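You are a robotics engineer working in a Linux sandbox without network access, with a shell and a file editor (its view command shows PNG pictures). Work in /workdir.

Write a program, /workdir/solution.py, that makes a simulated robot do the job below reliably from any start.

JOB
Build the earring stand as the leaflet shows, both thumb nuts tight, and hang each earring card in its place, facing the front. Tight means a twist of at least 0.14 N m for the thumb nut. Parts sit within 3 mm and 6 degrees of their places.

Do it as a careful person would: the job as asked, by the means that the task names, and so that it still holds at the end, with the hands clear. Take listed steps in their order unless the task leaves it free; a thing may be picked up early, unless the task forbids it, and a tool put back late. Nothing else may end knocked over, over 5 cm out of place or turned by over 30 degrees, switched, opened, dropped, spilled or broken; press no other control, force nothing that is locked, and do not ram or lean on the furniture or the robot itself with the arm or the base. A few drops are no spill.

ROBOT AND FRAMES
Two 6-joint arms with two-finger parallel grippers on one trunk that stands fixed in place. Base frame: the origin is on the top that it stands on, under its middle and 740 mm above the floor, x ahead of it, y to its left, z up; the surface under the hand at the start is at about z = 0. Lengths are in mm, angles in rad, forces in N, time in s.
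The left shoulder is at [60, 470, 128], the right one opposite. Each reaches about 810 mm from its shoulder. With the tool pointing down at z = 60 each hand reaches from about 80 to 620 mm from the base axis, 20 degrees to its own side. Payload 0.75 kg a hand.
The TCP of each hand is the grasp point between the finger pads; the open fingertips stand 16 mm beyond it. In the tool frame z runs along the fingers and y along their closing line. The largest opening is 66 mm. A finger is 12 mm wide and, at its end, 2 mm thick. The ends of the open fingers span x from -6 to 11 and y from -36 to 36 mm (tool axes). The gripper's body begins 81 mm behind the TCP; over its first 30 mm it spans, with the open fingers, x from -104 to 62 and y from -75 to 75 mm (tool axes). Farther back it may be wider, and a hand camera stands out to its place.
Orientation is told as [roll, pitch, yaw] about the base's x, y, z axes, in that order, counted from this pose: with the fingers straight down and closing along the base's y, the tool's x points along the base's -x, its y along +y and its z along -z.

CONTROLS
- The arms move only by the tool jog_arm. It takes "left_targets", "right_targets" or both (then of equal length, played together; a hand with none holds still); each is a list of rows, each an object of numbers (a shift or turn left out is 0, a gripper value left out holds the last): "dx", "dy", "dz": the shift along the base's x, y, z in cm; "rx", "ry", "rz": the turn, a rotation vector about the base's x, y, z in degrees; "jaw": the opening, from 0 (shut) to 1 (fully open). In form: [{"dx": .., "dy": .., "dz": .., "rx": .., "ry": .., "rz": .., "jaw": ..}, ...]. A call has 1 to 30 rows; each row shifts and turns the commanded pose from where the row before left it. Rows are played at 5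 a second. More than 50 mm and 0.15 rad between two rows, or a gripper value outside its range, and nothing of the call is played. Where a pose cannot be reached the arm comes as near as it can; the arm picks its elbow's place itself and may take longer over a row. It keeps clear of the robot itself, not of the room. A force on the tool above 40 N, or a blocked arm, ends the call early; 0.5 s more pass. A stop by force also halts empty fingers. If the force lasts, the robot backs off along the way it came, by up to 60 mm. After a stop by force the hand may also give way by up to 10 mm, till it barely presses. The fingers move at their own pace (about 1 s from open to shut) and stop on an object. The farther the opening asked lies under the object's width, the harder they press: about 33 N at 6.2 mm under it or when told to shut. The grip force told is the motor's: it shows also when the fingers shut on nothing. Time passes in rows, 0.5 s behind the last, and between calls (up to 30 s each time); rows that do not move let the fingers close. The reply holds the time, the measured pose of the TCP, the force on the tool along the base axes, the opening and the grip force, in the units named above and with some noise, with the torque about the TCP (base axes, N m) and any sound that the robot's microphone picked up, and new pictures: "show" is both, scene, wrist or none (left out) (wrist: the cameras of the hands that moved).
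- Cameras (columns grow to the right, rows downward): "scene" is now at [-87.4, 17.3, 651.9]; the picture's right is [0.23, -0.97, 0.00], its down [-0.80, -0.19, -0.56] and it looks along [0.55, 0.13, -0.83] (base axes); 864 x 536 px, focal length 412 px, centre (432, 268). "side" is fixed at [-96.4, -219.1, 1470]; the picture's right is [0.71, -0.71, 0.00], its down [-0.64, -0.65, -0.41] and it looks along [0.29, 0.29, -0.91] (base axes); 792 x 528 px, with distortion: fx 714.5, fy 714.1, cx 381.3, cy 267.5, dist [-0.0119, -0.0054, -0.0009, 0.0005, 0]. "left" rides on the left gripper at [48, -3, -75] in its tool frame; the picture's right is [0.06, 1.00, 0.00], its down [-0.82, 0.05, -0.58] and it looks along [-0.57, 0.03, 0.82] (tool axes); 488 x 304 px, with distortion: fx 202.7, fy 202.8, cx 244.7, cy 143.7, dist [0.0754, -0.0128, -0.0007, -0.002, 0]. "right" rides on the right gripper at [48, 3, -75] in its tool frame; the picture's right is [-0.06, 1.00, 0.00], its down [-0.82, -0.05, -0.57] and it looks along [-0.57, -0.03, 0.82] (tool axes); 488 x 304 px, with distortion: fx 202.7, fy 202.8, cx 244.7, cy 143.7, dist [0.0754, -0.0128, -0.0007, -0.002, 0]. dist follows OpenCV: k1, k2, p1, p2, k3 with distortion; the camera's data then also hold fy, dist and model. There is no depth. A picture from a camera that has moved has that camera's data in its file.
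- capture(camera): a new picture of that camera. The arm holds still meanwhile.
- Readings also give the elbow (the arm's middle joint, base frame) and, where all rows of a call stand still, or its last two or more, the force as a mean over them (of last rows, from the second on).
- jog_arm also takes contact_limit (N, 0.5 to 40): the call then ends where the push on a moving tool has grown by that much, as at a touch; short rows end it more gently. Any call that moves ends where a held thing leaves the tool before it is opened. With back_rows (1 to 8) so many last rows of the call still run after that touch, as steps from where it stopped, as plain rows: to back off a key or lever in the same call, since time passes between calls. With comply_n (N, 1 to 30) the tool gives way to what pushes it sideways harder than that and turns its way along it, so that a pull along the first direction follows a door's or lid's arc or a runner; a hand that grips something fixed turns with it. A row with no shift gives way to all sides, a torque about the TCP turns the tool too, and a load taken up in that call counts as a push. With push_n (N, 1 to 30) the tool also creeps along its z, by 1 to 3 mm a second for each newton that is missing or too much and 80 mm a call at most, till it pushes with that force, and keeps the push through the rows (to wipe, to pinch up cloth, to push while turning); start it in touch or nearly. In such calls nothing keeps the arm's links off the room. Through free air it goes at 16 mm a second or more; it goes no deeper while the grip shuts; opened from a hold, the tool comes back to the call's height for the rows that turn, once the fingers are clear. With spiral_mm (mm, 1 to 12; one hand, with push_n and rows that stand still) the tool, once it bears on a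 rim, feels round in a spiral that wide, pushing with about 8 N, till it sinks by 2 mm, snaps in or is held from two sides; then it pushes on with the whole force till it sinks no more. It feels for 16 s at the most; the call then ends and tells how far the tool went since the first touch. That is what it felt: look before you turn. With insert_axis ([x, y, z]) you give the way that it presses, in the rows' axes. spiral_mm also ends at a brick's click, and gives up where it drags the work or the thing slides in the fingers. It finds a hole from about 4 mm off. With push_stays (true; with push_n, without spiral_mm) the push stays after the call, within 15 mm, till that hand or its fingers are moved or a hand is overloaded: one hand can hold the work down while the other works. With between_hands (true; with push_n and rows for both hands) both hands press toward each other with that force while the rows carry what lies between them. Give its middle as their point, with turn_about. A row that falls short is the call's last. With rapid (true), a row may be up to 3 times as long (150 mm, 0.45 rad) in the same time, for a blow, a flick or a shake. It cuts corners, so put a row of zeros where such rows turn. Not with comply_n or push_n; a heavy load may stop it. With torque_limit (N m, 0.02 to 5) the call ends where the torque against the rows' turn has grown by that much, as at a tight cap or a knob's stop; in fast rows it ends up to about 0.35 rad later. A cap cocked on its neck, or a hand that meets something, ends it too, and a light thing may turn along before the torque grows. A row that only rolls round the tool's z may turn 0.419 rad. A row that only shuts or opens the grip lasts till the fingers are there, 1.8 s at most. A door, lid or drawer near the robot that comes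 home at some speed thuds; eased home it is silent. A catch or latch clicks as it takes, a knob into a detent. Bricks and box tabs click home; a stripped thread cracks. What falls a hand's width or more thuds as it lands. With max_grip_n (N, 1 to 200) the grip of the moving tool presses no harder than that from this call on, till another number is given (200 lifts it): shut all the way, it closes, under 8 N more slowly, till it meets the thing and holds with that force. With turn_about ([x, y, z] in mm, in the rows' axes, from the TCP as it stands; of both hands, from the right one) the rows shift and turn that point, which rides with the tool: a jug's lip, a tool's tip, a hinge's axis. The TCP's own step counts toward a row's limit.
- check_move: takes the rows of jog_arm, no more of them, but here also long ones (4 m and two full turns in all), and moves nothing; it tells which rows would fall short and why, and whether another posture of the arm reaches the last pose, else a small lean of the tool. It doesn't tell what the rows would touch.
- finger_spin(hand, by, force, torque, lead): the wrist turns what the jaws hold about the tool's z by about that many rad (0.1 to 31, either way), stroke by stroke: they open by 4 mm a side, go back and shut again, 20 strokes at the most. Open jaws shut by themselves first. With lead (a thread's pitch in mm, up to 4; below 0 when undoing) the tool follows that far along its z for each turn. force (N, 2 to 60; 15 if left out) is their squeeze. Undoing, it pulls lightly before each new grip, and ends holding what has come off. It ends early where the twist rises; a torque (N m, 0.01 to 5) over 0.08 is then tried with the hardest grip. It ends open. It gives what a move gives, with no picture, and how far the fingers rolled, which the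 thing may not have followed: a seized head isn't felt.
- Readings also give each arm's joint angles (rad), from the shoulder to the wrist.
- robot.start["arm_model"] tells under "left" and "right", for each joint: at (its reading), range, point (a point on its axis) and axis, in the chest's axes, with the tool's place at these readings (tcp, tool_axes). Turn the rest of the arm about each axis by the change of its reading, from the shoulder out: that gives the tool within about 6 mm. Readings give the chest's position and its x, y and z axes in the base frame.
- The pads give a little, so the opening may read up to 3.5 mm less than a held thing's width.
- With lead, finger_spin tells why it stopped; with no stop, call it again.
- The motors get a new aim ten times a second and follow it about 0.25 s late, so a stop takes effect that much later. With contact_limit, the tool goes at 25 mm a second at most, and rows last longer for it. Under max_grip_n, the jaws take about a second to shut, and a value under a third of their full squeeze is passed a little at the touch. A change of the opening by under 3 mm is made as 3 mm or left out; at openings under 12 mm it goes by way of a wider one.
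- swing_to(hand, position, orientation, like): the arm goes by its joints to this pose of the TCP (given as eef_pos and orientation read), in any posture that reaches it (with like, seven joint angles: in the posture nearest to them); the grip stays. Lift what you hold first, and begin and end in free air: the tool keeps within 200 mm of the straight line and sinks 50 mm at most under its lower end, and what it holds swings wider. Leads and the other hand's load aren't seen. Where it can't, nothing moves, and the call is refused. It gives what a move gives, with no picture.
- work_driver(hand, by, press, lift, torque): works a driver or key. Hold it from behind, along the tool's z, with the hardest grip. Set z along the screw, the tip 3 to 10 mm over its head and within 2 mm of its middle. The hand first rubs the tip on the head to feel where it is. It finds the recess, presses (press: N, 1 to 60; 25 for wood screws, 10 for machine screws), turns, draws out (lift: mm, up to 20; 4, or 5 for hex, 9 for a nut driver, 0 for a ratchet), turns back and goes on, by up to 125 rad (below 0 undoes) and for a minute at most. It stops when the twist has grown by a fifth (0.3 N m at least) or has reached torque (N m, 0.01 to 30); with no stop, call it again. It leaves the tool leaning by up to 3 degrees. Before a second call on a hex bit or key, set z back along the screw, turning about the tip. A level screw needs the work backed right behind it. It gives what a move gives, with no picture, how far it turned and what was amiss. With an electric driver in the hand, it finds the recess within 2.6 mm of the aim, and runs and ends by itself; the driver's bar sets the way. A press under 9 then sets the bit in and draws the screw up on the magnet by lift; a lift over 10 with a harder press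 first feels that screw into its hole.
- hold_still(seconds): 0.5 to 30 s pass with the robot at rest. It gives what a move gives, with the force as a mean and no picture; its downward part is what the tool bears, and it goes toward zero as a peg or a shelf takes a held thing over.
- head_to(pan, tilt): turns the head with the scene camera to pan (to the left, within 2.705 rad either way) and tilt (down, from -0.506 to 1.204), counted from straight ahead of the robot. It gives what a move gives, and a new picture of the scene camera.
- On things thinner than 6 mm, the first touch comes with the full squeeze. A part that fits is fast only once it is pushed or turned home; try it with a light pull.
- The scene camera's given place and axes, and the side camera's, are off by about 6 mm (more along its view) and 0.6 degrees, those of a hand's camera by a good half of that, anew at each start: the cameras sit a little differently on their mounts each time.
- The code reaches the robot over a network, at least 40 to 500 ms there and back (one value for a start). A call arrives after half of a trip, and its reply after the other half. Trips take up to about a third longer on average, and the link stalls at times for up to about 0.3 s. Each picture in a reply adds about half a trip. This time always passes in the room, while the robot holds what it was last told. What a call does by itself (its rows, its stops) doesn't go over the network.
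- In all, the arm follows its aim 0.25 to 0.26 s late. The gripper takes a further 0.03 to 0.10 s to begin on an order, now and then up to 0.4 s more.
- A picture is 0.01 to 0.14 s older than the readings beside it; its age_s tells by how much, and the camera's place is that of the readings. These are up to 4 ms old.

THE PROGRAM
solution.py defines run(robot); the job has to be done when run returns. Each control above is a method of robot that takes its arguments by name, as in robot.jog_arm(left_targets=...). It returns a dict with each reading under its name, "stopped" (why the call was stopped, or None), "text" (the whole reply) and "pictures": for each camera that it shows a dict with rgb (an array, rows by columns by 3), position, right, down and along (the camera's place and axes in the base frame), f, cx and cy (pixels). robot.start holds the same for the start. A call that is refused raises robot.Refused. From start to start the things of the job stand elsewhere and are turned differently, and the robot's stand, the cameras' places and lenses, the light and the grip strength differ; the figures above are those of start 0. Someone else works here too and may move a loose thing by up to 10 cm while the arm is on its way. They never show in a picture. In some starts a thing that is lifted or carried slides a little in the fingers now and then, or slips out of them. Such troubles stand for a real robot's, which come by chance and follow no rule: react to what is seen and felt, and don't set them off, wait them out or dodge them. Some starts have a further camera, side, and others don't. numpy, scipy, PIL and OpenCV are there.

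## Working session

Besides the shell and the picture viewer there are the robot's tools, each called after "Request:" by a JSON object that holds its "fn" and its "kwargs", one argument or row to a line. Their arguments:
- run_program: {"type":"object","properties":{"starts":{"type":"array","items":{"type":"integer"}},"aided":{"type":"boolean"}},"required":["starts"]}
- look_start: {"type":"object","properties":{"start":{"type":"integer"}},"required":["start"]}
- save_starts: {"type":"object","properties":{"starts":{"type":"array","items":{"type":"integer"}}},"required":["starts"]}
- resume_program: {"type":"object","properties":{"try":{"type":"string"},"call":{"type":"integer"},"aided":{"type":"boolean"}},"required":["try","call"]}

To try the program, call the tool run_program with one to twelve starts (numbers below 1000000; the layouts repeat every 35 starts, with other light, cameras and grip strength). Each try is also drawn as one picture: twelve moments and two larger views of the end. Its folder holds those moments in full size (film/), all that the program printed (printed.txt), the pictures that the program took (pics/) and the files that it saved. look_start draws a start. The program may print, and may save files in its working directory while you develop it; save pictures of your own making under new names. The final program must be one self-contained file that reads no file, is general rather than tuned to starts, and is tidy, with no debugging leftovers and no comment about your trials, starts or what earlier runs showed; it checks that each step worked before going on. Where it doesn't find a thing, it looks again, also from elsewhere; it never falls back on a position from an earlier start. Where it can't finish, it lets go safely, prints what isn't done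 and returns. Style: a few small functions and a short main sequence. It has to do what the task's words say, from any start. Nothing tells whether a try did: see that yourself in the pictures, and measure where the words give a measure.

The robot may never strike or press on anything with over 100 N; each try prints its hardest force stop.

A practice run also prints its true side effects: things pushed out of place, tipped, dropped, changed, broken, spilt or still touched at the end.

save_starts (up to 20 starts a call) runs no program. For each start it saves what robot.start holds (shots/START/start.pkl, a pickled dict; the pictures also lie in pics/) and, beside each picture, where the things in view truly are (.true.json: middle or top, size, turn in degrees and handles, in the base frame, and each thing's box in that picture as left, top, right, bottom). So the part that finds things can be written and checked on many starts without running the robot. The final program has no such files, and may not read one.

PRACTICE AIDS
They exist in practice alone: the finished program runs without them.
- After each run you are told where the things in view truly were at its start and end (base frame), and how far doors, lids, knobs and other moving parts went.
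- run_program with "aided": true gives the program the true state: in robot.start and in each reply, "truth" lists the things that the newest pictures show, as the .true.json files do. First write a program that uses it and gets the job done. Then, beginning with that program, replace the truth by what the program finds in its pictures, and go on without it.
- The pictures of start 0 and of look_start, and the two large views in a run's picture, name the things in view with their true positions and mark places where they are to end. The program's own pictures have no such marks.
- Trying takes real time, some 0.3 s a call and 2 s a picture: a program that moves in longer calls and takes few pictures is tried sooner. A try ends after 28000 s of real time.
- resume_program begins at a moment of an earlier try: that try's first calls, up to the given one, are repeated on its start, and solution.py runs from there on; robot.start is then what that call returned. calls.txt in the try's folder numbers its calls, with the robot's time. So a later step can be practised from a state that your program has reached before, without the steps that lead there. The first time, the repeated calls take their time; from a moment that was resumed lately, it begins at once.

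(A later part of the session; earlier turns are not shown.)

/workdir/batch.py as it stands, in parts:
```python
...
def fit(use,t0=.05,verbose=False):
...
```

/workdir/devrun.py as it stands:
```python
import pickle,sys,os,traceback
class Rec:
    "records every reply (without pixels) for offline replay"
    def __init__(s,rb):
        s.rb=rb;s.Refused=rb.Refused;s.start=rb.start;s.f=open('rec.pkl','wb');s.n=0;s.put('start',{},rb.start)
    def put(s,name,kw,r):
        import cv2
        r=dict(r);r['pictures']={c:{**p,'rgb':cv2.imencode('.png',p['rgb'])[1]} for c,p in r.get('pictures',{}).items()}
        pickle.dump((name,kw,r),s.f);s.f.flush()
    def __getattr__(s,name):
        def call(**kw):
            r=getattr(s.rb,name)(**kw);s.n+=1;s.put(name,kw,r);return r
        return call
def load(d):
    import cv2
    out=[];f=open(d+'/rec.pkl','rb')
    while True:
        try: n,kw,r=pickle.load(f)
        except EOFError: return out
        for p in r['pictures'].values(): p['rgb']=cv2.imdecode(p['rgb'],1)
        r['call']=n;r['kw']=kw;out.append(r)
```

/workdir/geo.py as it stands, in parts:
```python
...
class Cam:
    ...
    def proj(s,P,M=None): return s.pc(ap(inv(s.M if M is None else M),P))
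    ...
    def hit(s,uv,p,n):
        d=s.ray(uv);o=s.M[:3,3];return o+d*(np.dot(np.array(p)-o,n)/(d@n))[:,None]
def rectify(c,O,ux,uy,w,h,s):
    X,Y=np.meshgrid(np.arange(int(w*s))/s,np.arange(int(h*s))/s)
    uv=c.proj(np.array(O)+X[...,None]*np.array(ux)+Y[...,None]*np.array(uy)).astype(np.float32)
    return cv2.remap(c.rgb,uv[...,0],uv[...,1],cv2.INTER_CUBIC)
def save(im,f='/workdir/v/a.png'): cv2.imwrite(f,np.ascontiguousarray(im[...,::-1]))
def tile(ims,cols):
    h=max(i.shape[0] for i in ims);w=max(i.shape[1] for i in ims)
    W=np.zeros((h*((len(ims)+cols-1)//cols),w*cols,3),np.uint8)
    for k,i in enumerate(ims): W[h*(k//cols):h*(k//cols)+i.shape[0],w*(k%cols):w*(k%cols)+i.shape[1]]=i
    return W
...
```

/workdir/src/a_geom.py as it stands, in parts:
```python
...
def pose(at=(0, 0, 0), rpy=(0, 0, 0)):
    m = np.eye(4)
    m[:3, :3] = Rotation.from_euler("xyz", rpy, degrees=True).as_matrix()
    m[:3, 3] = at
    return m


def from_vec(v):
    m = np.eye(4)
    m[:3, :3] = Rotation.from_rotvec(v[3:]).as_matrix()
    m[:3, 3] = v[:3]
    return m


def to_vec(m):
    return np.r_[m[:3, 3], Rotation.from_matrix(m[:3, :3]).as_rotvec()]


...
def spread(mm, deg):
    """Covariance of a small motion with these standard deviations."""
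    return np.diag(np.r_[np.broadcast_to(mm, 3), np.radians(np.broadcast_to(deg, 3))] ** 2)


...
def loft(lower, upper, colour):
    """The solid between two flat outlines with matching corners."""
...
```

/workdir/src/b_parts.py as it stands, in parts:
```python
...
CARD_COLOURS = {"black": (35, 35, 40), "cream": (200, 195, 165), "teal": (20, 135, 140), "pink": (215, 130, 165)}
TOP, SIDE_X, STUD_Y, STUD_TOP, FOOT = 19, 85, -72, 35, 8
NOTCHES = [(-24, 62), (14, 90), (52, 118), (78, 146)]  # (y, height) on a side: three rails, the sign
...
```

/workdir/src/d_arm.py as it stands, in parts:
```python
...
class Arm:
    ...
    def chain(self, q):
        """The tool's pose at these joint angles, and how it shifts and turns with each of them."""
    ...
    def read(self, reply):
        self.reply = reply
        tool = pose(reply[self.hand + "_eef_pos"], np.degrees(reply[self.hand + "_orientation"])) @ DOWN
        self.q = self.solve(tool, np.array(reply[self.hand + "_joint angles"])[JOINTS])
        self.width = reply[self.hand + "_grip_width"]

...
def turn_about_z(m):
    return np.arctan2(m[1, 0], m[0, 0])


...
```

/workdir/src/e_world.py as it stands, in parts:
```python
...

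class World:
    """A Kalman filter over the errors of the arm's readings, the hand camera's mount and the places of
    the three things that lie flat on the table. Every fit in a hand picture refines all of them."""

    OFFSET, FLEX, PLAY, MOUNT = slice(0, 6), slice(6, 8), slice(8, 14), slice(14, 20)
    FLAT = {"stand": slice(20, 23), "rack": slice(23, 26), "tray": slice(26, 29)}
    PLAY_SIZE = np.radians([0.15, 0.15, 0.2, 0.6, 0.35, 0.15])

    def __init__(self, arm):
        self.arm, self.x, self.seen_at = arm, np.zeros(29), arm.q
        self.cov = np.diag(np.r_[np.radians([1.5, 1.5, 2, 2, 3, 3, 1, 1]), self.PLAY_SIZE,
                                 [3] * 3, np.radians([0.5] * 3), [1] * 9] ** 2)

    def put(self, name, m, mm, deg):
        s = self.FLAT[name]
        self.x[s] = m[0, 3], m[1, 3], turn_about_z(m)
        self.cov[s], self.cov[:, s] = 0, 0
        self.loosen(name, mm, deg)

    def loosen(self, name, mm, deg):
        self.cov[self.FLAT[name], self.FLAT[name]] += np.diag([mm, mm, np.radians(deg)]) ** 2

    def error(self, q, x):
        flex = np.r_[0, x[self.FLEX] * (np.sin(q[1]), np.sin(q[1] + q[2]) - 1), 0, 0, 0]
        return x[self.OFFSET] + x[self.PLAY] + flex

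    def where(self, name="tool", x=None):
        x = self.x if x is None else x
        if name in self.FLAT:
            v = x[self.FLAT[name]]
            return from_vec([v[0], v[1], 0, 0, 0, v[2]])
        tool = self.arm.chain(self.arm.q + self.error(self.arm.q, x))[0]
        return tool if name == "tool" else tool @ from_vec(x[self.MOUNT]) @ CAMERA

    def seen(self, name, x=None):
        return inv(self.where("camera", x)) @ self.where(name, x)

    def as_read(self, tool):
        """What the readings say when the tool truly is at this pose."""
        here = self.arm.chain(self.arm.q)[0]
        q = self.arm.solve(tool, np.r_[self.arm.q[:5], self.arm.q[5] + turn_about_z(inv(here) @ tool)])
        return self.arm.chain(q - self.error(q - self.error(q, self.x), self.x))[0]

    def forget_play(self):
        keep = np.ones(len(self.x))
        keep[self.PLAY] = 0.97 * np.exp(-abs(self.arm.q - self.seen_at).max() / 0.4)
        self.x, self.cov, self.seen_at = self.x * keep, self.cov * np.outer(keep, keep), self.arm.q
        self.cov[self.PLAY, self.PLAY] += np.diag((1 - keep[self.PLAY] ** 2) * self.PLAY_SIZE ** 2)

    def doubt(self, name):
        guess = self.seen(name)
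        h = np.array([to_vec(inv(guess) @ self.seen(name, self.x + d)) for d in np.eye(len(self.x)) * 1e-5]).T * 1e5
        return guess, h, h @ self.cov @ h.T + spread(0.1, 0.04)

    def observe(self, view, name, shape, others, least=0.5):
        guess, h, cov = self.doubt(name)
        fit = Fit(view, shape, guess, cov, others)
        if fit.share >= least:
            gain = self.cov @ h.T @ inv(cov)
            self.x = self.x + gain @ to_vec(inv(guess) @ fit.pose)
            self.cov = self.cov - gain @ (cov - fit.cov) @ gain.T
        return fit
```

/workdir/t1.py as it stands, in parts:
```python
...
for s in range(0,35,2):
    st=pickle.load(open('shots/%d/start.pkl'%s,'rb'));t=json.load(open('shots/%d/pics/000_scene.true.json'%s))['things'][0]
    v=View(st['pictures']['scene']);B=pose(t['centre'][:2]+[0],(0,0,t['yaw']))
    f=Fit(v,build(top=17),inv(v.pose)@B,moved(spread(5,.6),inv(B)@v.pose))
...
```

View /workdir/v/a.png

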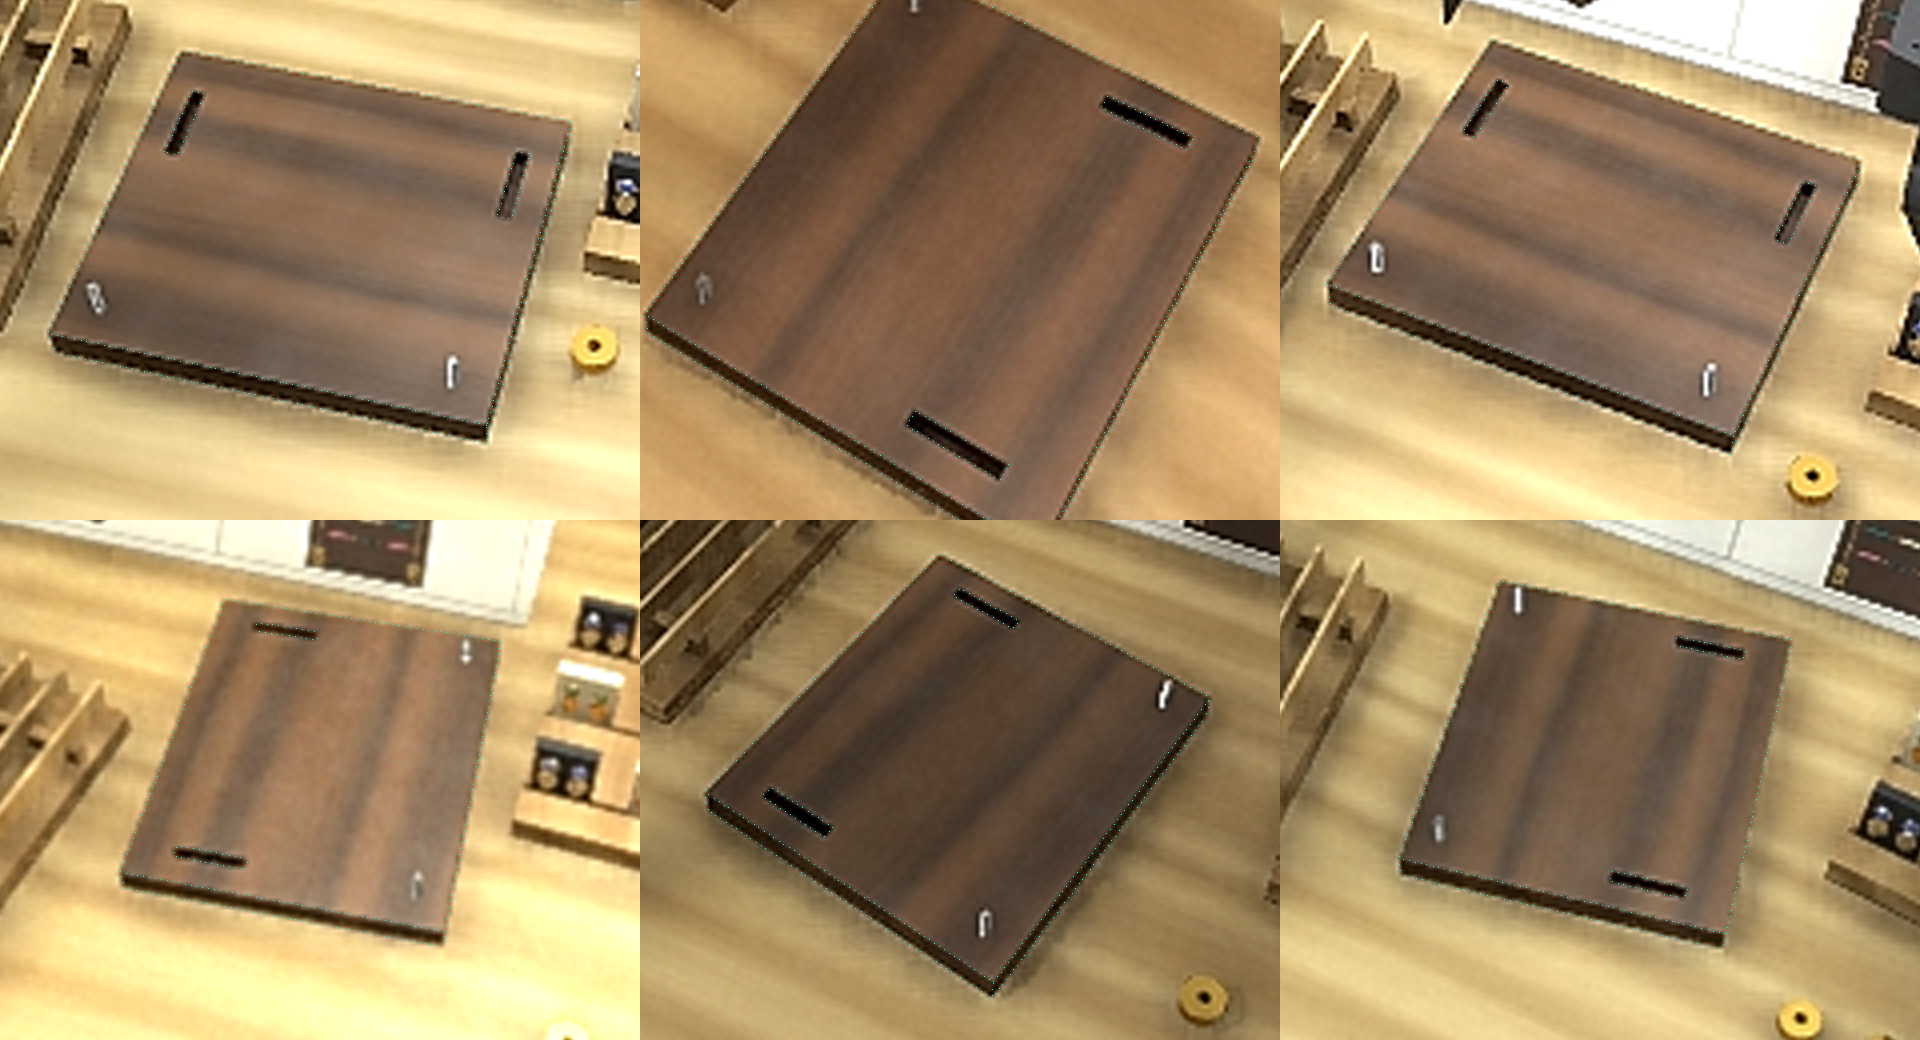

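```bash
cd /workdir && sed -i 's/TOP, SIDE_X, STUD_Y, STUD_TOP, FOOT = 19, 85, -72, 35, 8/TOP, SIDE_X, STUD_Y, STUD_TOP, FOOT = 14, 85, -72, 30, 8/' src/b_parts.py && python3 gather.py && python3 -c "
from batch import *
fit(dict(k=0,b=0,s=0,l=0,g=0))
fit(dict(k=1,b=0,s=0,l=0,g=0))
fit(dict(k=1,b=1,s=0,l=1,g=0),verbose=True)
" | awk 'NR<10 || NR%2==0'
```

```text
105 [45, 5, 20, 35]
{'k': 0, 'b': 0, 's': 0, 'l': 0, 'g': 0} 0.05 cost 1411 mad [2.33 1.83 1.84 0.46 0.7  0.19]
  off [ 1.36 -0.67  0.88 -0.07 -3.43  3.36] k [-0.  0. -0. -0. -0. -0.] b [ 0.  0. -0.  0. -0.  0.] 
  mount [ 1.83 -1.5   1.95] [ 0.15  0.19 -0.37] s [-0.  0.  0. -0. -0.  0.] z 0.0 g [-0. -0. -0.  0.  0. -0.]
{'k': 1, 'b': 0, 's': 0, 'l': 0, 'g': 0} 0.05 cost 700 mad [1.74 0.69 1.22 0.35 0.61 0.18]
  off [ 1.28 -0.26 -0.39 -0.1  -3.5   2.67] k [-0.    0.04  0.06  0.76  0.33  2.09] b [ 0. -0. -0.  0. -0.  0.] 
  mount [-0.16 -1.58  2.38] [ 0.26  0.44 -0.27] s [-0.  0. -0.  0. -0.  0.] z -0.0 g [-0. -0.  0.  0.  0. -0.]
{'k': 1, 'b': 1, 's': 0, 'l': 1, 'g': 0} 0.05 cost 669 mad [1.54 0.69 1.19 0.32 0.65 0.2 ]
  off [ 0.6  -0.23 -0.35 -0.11 -3.36  2.61] k [-0.    0.04 -0.03 -0.29 -0.   -0.37] b [ 0.   -0.   -0.    0.11  0.02  0.24] 
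  mount [-0.14 -1.73 -0.16] [ 0.21  0.5  -0.25] s [ 0.  0. -0.  0. -0.  0.] z -3.7 g [ 0.  0. -0.  0.  0. -0.]
006 2 stand [-0.61  0.91 -0.67 -0.18 -0.19 -0.19] [ 4.95  3.45  0.1   0.09 -0.  ]
006 4 stand [ 0.21 -1.17 -0.75  0.33 -0.03  0.01] [ 5.4   3.2   0.2  -0.1  -0.01]
006 6 stand [ 1.47  0.12 -0.23 -0.11  0.32 -0.05] [ 4.81  3.37 -0.14  0.07  0.01]
006 8 rack [ 1.17  0.05  2.24 -0.05  0.3   0.05] [ 3.5   3.45  0.01  0.05 -0.  ]
006 10 rack [ 0.87  0.81  1.61 -0.33  0.43 -0.14] [ 3.59  3.24 -0.01  0.02  0.  ]
008 2 stand [-0.45  0.09 -0.75 -0.01 -0.12 -0.06] [ 4.93  3.45  0.1   0.09 -0.  ]
008 4 stand [ 0.67 -1.22 -0.64  0.36  0.13 -0.01] [ 5.4   3.21  0.2  -0.1  -0.01]
008 6 tray [ 0.73 -1.35 -0.53 -0.07  0.14 -0.03] [ 4.86  3.37 -0.14  0.07  0.01]
008 10 tray [-0.44  0.33  0.97  0.03 -0.14  0.05] [ 7.54  3.59 -0.32  0.18  0.01]
008 14 stand [ 1.03  0.94 -3.09  0.26 -0.66  0.15] [ 6.81  3.31  0.39  0.05 -0.02]
008 16 tray [ 0.2  -0.18  0.49  0.01  0.3  -0.18] [ 5.44  3.04 -0.   -0.61 -0.01]
008 23 tray [ 0.85 -0.55  0.22  0.03  0.24  0.  ] [ 6.56  3.22 -0.01  0.2  -0.  ]
008 36 tray [-3.95  0.28 -0.03 -0.02 -0.42 -0.04] [ 3.63  3.61  0.45  0.15 -0.01]
008 40 tray [-0.46  0.39  0.16 -0.23 -0.08  0.08] [ 7.89  3.46 -0.11  0.06  0.01]
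008 45 tray [ 0.26  0.32  0.26 -0.17 -0.11  0.04] [ 7.93  3.39 -0.1   0.07  0.  ]
012 4 stand [-0.04 -1.31 -0.92  0.35 -0.08  0.11] [ 5.42  3.2   0.2  -0.1  -0.01]
012 9 stand [ 0.1   0.19 -0.24  0.09  0.1   0.02] [ 5.85  3.2  -0.   -0.05 -0.01]
012 13 stand [ 0.03  0.04 -0.19  0.07  0.01  0.09] [ 5.86  3.2  -0.   -0.05 -0.01]
010 6 tray [ 1.06 -0.93 -0.29 -0.23 -0.08 -0.08] [ 4.84  3.37 -0.14  0.07  0.01]
010 10 tray [-0.68  0.62  0.8  -0.09 -0.31  0.09] [ 8.42  3.5   0.15  0.1  -0.01]
010 19 tray2 [-3.21 -0.85  3.71  0.67 -1.4   0.35] [ 7.2   3.43 -0.12  0.05  0.01]
010 24 tray2 [-1.84  0.29  1.74  0.27 -0.97  0.47] [ 7.24  3.3  -0.1   0.07  0.01]
010 32 tray2 [-5.73 -0.56  5.95  0.33 -1.84  0.19] [ 7.15  3.48 -0.1   0.07  0.01]
010 43 tray2 [-1.51  0.38 -1.16 -0.32 -0.9   0.16] [ 6.26  3.24 -0.06  0.09  0.01]
010 50 tray2 [-1.04  0.32 -1.13 -0.25 -0.94  0.22] [ 6.29  3.22 -0.07  0.07  0.01]
010 54 tray2 [-5.07 -1.04 -3.09  0.27 -1.64  0.13] [ 6.12  3.47 -0.08  0.08  0.01]
010 61 tray2 [-1.95 -0.38  0.53  0.16 -1.26  0.26] [ 6.68  3.28 -0.08  0.07  0.01]
010 68 tray2 [-2.04 -0.03  0.75  0.2  -1.31  0.27] [ 6.73  3.26 -0.09  0.07  0.01]
010 72 tray2 [-2.45 -1.6   1.07  0.64 -0.65  0.08] [ 6.57  3.47 -0.09  0.08  0.01]
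010 95 tray2 [-3.1   0.43 -2.49 -0.17 -1.43 -0.15] [ 7.16  3.46 -0.06  0.09  0.  ]
010 100 tray2 [-1.03  0.02 -1.24 -0.34 -0.78 -0.35] [ 7.19  3.34 -0.06  0.09  0.01]
010 106 tray2 [-1.12 -0.57 -2.02  0.41 -1.06  0.03] [ 7.2   3.38 -0.06  0.08  0.01]
010 117 tray2 [-2.97 -0.4  -3.05  0.01 -1.5   0.14] [ 8.04  3.5  -0.05  0.09  0.  ]
010 122 tray2 [-1.33  0.1  -2.33  0.42 -1.35 -0.18] [ 8.14  3.45 -0.07  0.09  0.01]
010 128 tray2 [-1.44 -0.33 -3.54  0.15 -1.47 -0.13] [ 8.12  3.48 -0.07  0.09  0.01]
010 135 tray2 [-3.19 -0.48 -0.91 -0.05 -1.47  0.02] [ 7.47  3.47 -0.08  0.08  0.01]
010 140 tray2 [-0.85 -0.59  0.03  0.27 -0.71 -0.4 ] [ 7.59  3.36 -0.08  0.07  0.01]
010 146 tray2 [-0.09 -0.4   0.26  0.2  -0.08 -0.28] [ 7.61  3.42 -0.08  0.08  0.01]
 1 stand [-0.05 -0.62 -0.63  0.19  0.14  0.05] [ 5.19  3.29 -0.01 -0.02 -0.  ]
 4 stand [ 0.1   0.3  -0.82 -0.12 -0.18 -0.01] [ 6.15  2.99 -0.01 -0.03 -0.  ]
 7 stand [-1.6  -0.07 -4.4   0.73 -0.78 -0.16] [ 6.78  3.41  0.12  0.06 -0.  ]
 11 stand [ 2.1   0.14 -0.42 -0.21  0.73  0.14] [ 4.17  3.09  0.13 -0.07 -0.  ]
 14 stand [ 1.97  0.62 -1.44 -0.3   0.28 -0.03] [3.16 3.54 0.03 0.13 0.  ]
 19 stand [ 3.02  0.53 -0.87 -0.35  0.46  0.03] [ 2.53  3.52  0.04  0.13 -0.  ]
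 8 stand [ 0.55 -1.35 -0.8   0.54  0.28  0.25] [ 6.23  3.34 -0.01 -0.03 -0.  ]
 10 stand [-0.2  -0.36 -1.1   0.32 -0.01  0.01] [ 3.53  3.34  0.33  0.1  -0.  ]
 12 stand [-0.99 -0.82 -0.33  0.22 -0.31 -0.14] [ 4.94  3.25  0.08 -0.07 -0.  ]
 14 stand [ 0.84 -1.57 -0.45  0.33  0.17  0.06] [ 5.18  3.35  0.2  -0.03 -0.  ]
 16 stand [ 0.51 -0.35 -0.42  0.11  0.32 -0.05] [ 4.52  3.49 -0.02  0.19  0.  ]
 18 stand [ 1.81 -1.02 -0.35  0.36  0.63 -0.14] [ 5.22  3.3  -0.15 -0.03  0.  ]
 20 stand [ 1.29 -0.43 -0.55  0.05  0.42 -0.05] [ 5.45  3.25 -0.28 -0.13  0.  ]
 22 stand [ 1.24  1.42 -0.59 -0.33  0.31 -0.19] [ 5.23  3.48 -0.01  0.08  0.  ]
 35 stand [-0.9  -0.94 -1.57  0.4  -0.44  0.03] [ 6.08  3.27  0.08 -0.14 -0.  ]
```

```bash
cd /workdir && cat > t2.py <<'E'
from dev import *
import json
ims=[]
for s in range(35):
    st=pickle.load(open('shots/%d/start.pkl'%s,'rb'))
    c=Cam(st['pictures']['scene'])
    im=rectify(c,(680,720,5),(0,-1,0),(-1,0,0),1000,660,.32)
    for x in (200,400,600): im[int((680-x)*.32),::6]=(255,0,255)
    for y in (0,200,400): im[::6,int((720-y)*.32)]=(255,0,255)
    cv2.putText(im,str(s),(2,200),0,.6,(255,0,0),2);ims.append(im)
save(tile(ims,6))
E
python3 t2.py
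```

```text
(no output)
```

View /workdir/v/a.png

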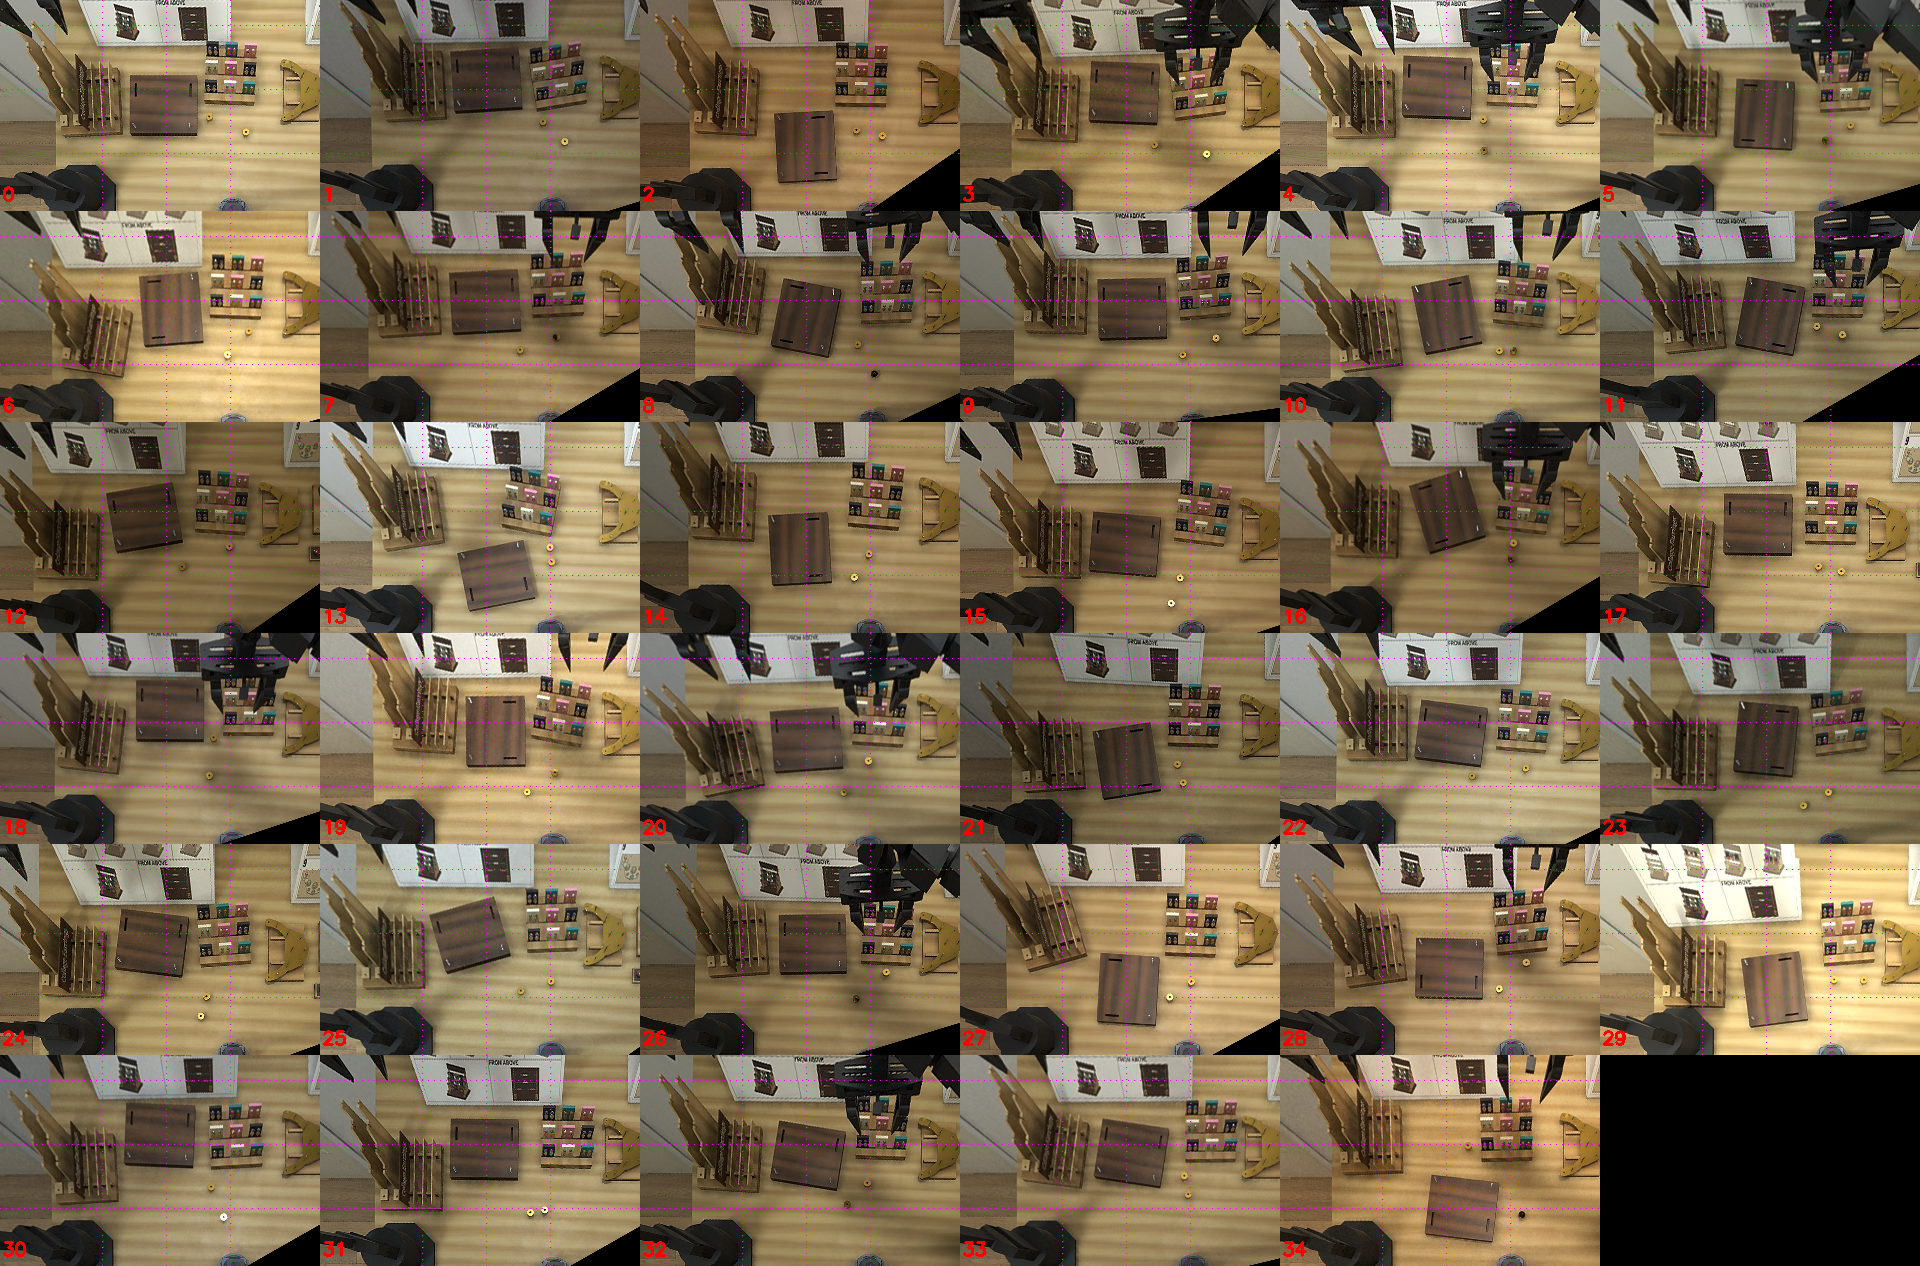

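```bash
cd /workdir && cat > t3.py <<'E'
from dev import *
import json
def build(w=165,L=250,lean=25,z0=0):
    a=np.radians(lean);d=np.array([np.sin(a),0,np.cos(a)]);n=np.array([np.cos(a),0,-np.sin(a)])
    f=np.array([(0,-w,z0),(0,w,z0),(0,w,z0)+L*d,(0,-w,z0)+L*d]);return loft(f,f+n*2,(250,250,250))
st=pickle.load(open('shots/0/start.pkl','rb'))
A,B=Cam(st['pictures']['scene']),Cam(st['pictures']['side'])
for a,b in (((323,22),(430,66)),((539,44),(586,183))):
    r=least_squares(lambda p:np.r_[A.proj(p)-a,B.proj(p)-b],[500,200,200]) if 0 else None
from scipy.optimize import least_squares
P=[]
for a,b in (((323,22),(430,66)),((539,44),(586,183))):
    r=least_squares(lambda p:np.r_[A.proj(p)-a,B.proj(p)-b],[500,200,200]);print(r.x,r.fun)
print(B.hit([(387,190),(524,293)],(0,0,0),(0,0,1)))
save(tile([cv2.resize(A.rgb[0:240,290:570],None,fx=3,fy=3),cv2.resize(B.rgb[50:310,360:620],None,fx=3,fy=3)],2))
E
python3 t3.py
```

```text
[695.18 426.05 255.52] [-1.11 -0.05  1.11  0.59]
[695.86   7.11 263.76] [-1.72 -0.88  1.17  1.71]
[[520.95 382.38   0.  ]
 [550.05 -18.5    0.  ]]
```

View /workdir/v/a.png

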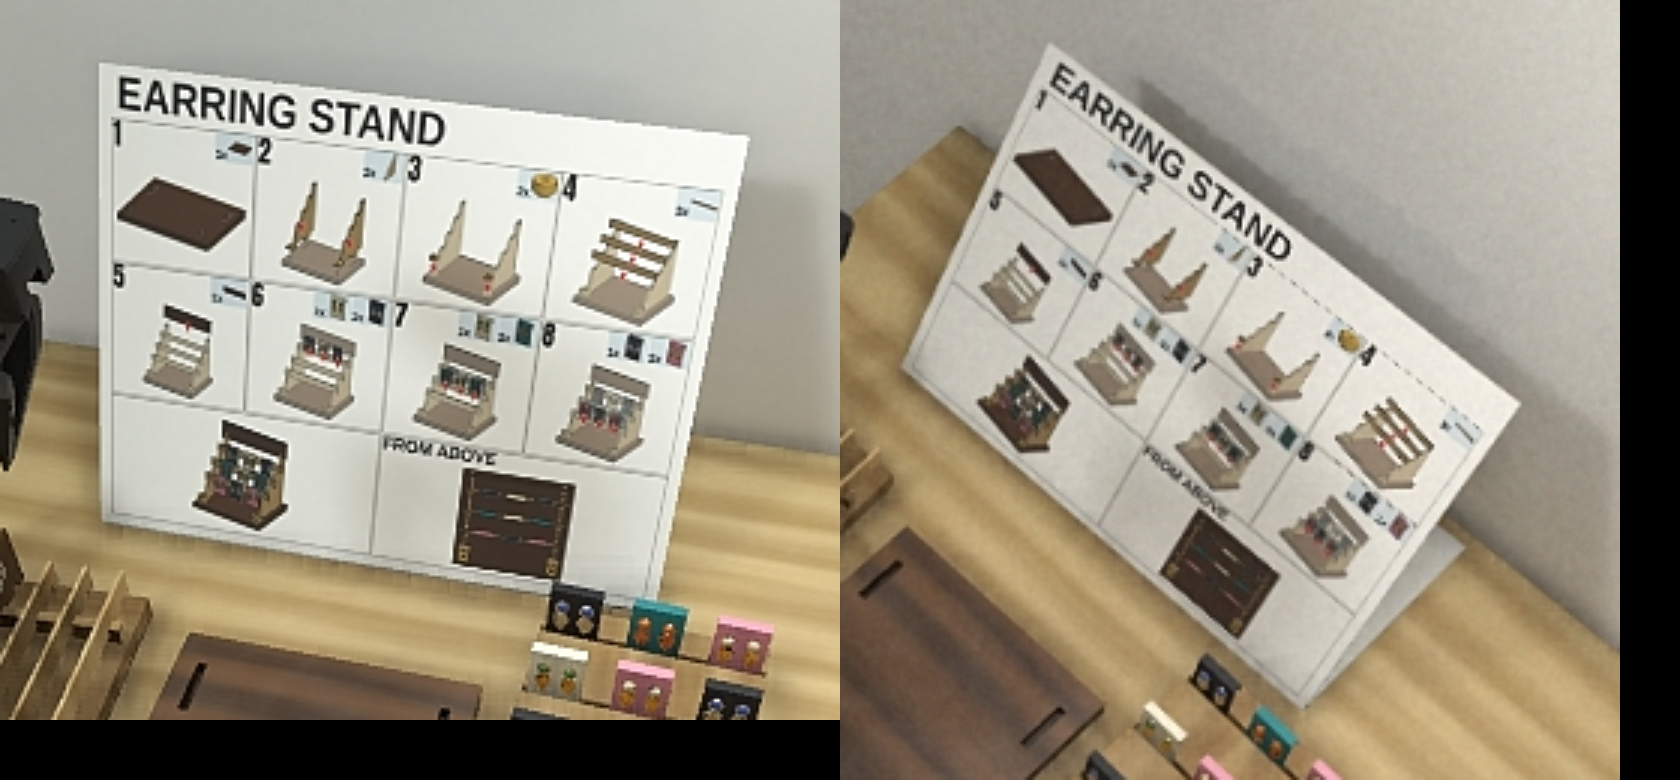

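```bash
cd /workdir
python3 - <<'E'
import pickle,numpy as np
st=pickle.load(open('/workdir/shots/0/start.pkl','rb'));am=st['arm_model']['left']
print(np.degrees(am['range']).round(1));print(am['point']);print(st.keys())
E
python3 - <<'E'
import re
p='/workdir/src/e_world.py';s=open(p).read()
s=s[:s.index('class World')]+'''class World:
    """A Kalman filter over the errors of the arm's readings, the hand camera's mount and the places of
    the three things that lie flat on the table. Every fit in a hand picture refines all of them."""

    OFFSET, FLEX, SHIFT, MOUNT, PLAY = slice(0, 6), slice(6, 8), slice(8, 11), slice(11, 17), slice(17, 26)
    FLAT = {"stand": slice(26, 29), "rack": slice(29, 32), "tray": slice(32, 35)}
    PLAY_SIZE = np.r_[np.radians([0.1, 0.1, 0.15, 0.4, 0.3, 0.2]), 0.5, 0.5, 0.7]

    def __init__(self, arm):
        self.arm, self.x, self.seen_at = arm, np.zeros(35), arm.q
        self.cov = np.diag(np.r_[np.radians([1.5, 1.5, 2, 2, 3, 3, 0.5, 0.5]), [2] * 3, [3] * 3,
                                 np.radians([0.5] * 3), self.PLAY_SIZE, [1] * 9] ** 2)

    def put(self, name, m, mm, deg):
        s = self.FLAT[name]
        self.x[s] = m[0, 3], m[1, 3], turn_about_z(m)
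        self.cov[s], self.cov[:, s] = 0, 0
        self.loosen(name, mm, deg)

    def loosen(self, name, mm, deg):
        self.cov[self.FLAT[name], self.FLAT[name]] += np.diag([mm, mm, np.radians(deg)]) ** 2

    def error(self, q, x):
        flex = np.r_[0, x[self.FLEX] * (np.sin(q[1]), np.sin(q[1] + q[2]) - 1), 0, 0, 0]
        return x[self.OFFSET] + x[self.PLAY][:6] + flex

    def shift(self, x):
        return pose(x[self.SHIFT] + x[self.PLAY][6:])

    def where(self, name="tool", x=None):
        x = self.x if x is None else x
        if name == "table":
            return np.eye(4)
        if name in self.FLAT:
            v = x[self.FLAT[name]]
            return from_vec([v[0], v[1], 0, 0, 0, v[2]])
        tool = self.shift(x) @ self.arm.chain(self.arm.q + self.error(self.arm.q, x))[0]
        return tool if name == "tool" else tool @ from_vec(x[self.MOUNT]) @ CAMERA

    def seen(self, name, x=None):
        return inv(self.where("camera", x)) @ self.where(name, x)

    def joints(self, tool):
        """What the joints read when the tool truly is at this pose."""
        q = self.arm.posture(inv(self.shift(self.x)) @ tool)
        q -= self.error(q - self.error(q, self.x), self.x)
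        q[5] += 2 * np.pi * np.round((self.arm.q[5] - q[5]) / (2 * np.pi))
        if abs(q[5]) > self.arm.range[5, 1]:
            q[5] = (q[5] + np.pi) % (2 * np.pi) - np.pi
        return q

    def forget_play(self):
        keep = np.ones(len(self.x))
        keep[self.PLAY] = 0.97 * np.exp(-abs(self.arm.q - self.seen_at).max() / 0.4)
        self.x, self.cov, self.seen_at = self.x * keep, self.cov * np.outer(keep, keep), self.arm.q
        self.cov[self.PLAY, self.PLAY] += np.diag((1 - keep[self.PLAY] ** 2) * self.PLAY_SIZE ** 2)

    def doubt(self, name):
        guess = self.seen(name)
        h = np.array([to_vec(inv(guess) @ self.seen(name, self.x + d)) for d in np.eye(len(self.x)) * 1e-5]).T * 1e5
        return guess, h, h @ self.cov @ h.T + spread(0.1, 0.04)

    def observe(self, view, name, shape, others, least=0.5):
        guess, h, cov = self.doubt(name)
        fit = Fit(view, shape, guess, cov, others)
        if fit.share >= least:
            gain = self.cov @ h.T @ inv(cov)
            self.x = self.x + gain @ to_vec(inv(guess) @ fit.pose)
            self.cov = self.cov - gain @ (cov - fit.cov) @ gain.T
        return fit
'''
open(p,'w').write(s)
E
```

```text
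[[-175.  175.]
 [-104.   70.]
 [   0.    0.]
 [   2.  178.]
 [-175.  175.]
 [-105.  126.]
 [-175.  175.]]
[[60.0, 470.0, -48.0], [60.0, 470.0, 0.0], [60.0, 470.0, 0.0], [42.8, 478.1, 305.3], [220.7, 394.0, 341.1], [309.6, 351.9, 359.0], [307.9, 352.9, 254.2]]
dict_keys(['stopped', 'text', 'time', 'left_eef_pos', 'left_orientation', 'left_force', 'left_torque', 'left_grip_width', 'left_finger_force', 'left_joint angles', 'left_elbow', 'right_eef_pos', 'right_orientation', 'right_force', 'right_torque', 'right_grip_width', 'right_finger_force', 'right_joint angles', 'right_elbow', 'chest position', 'chest axes', 'head pan, tilt', 'pictures', 'arm_model'])
```

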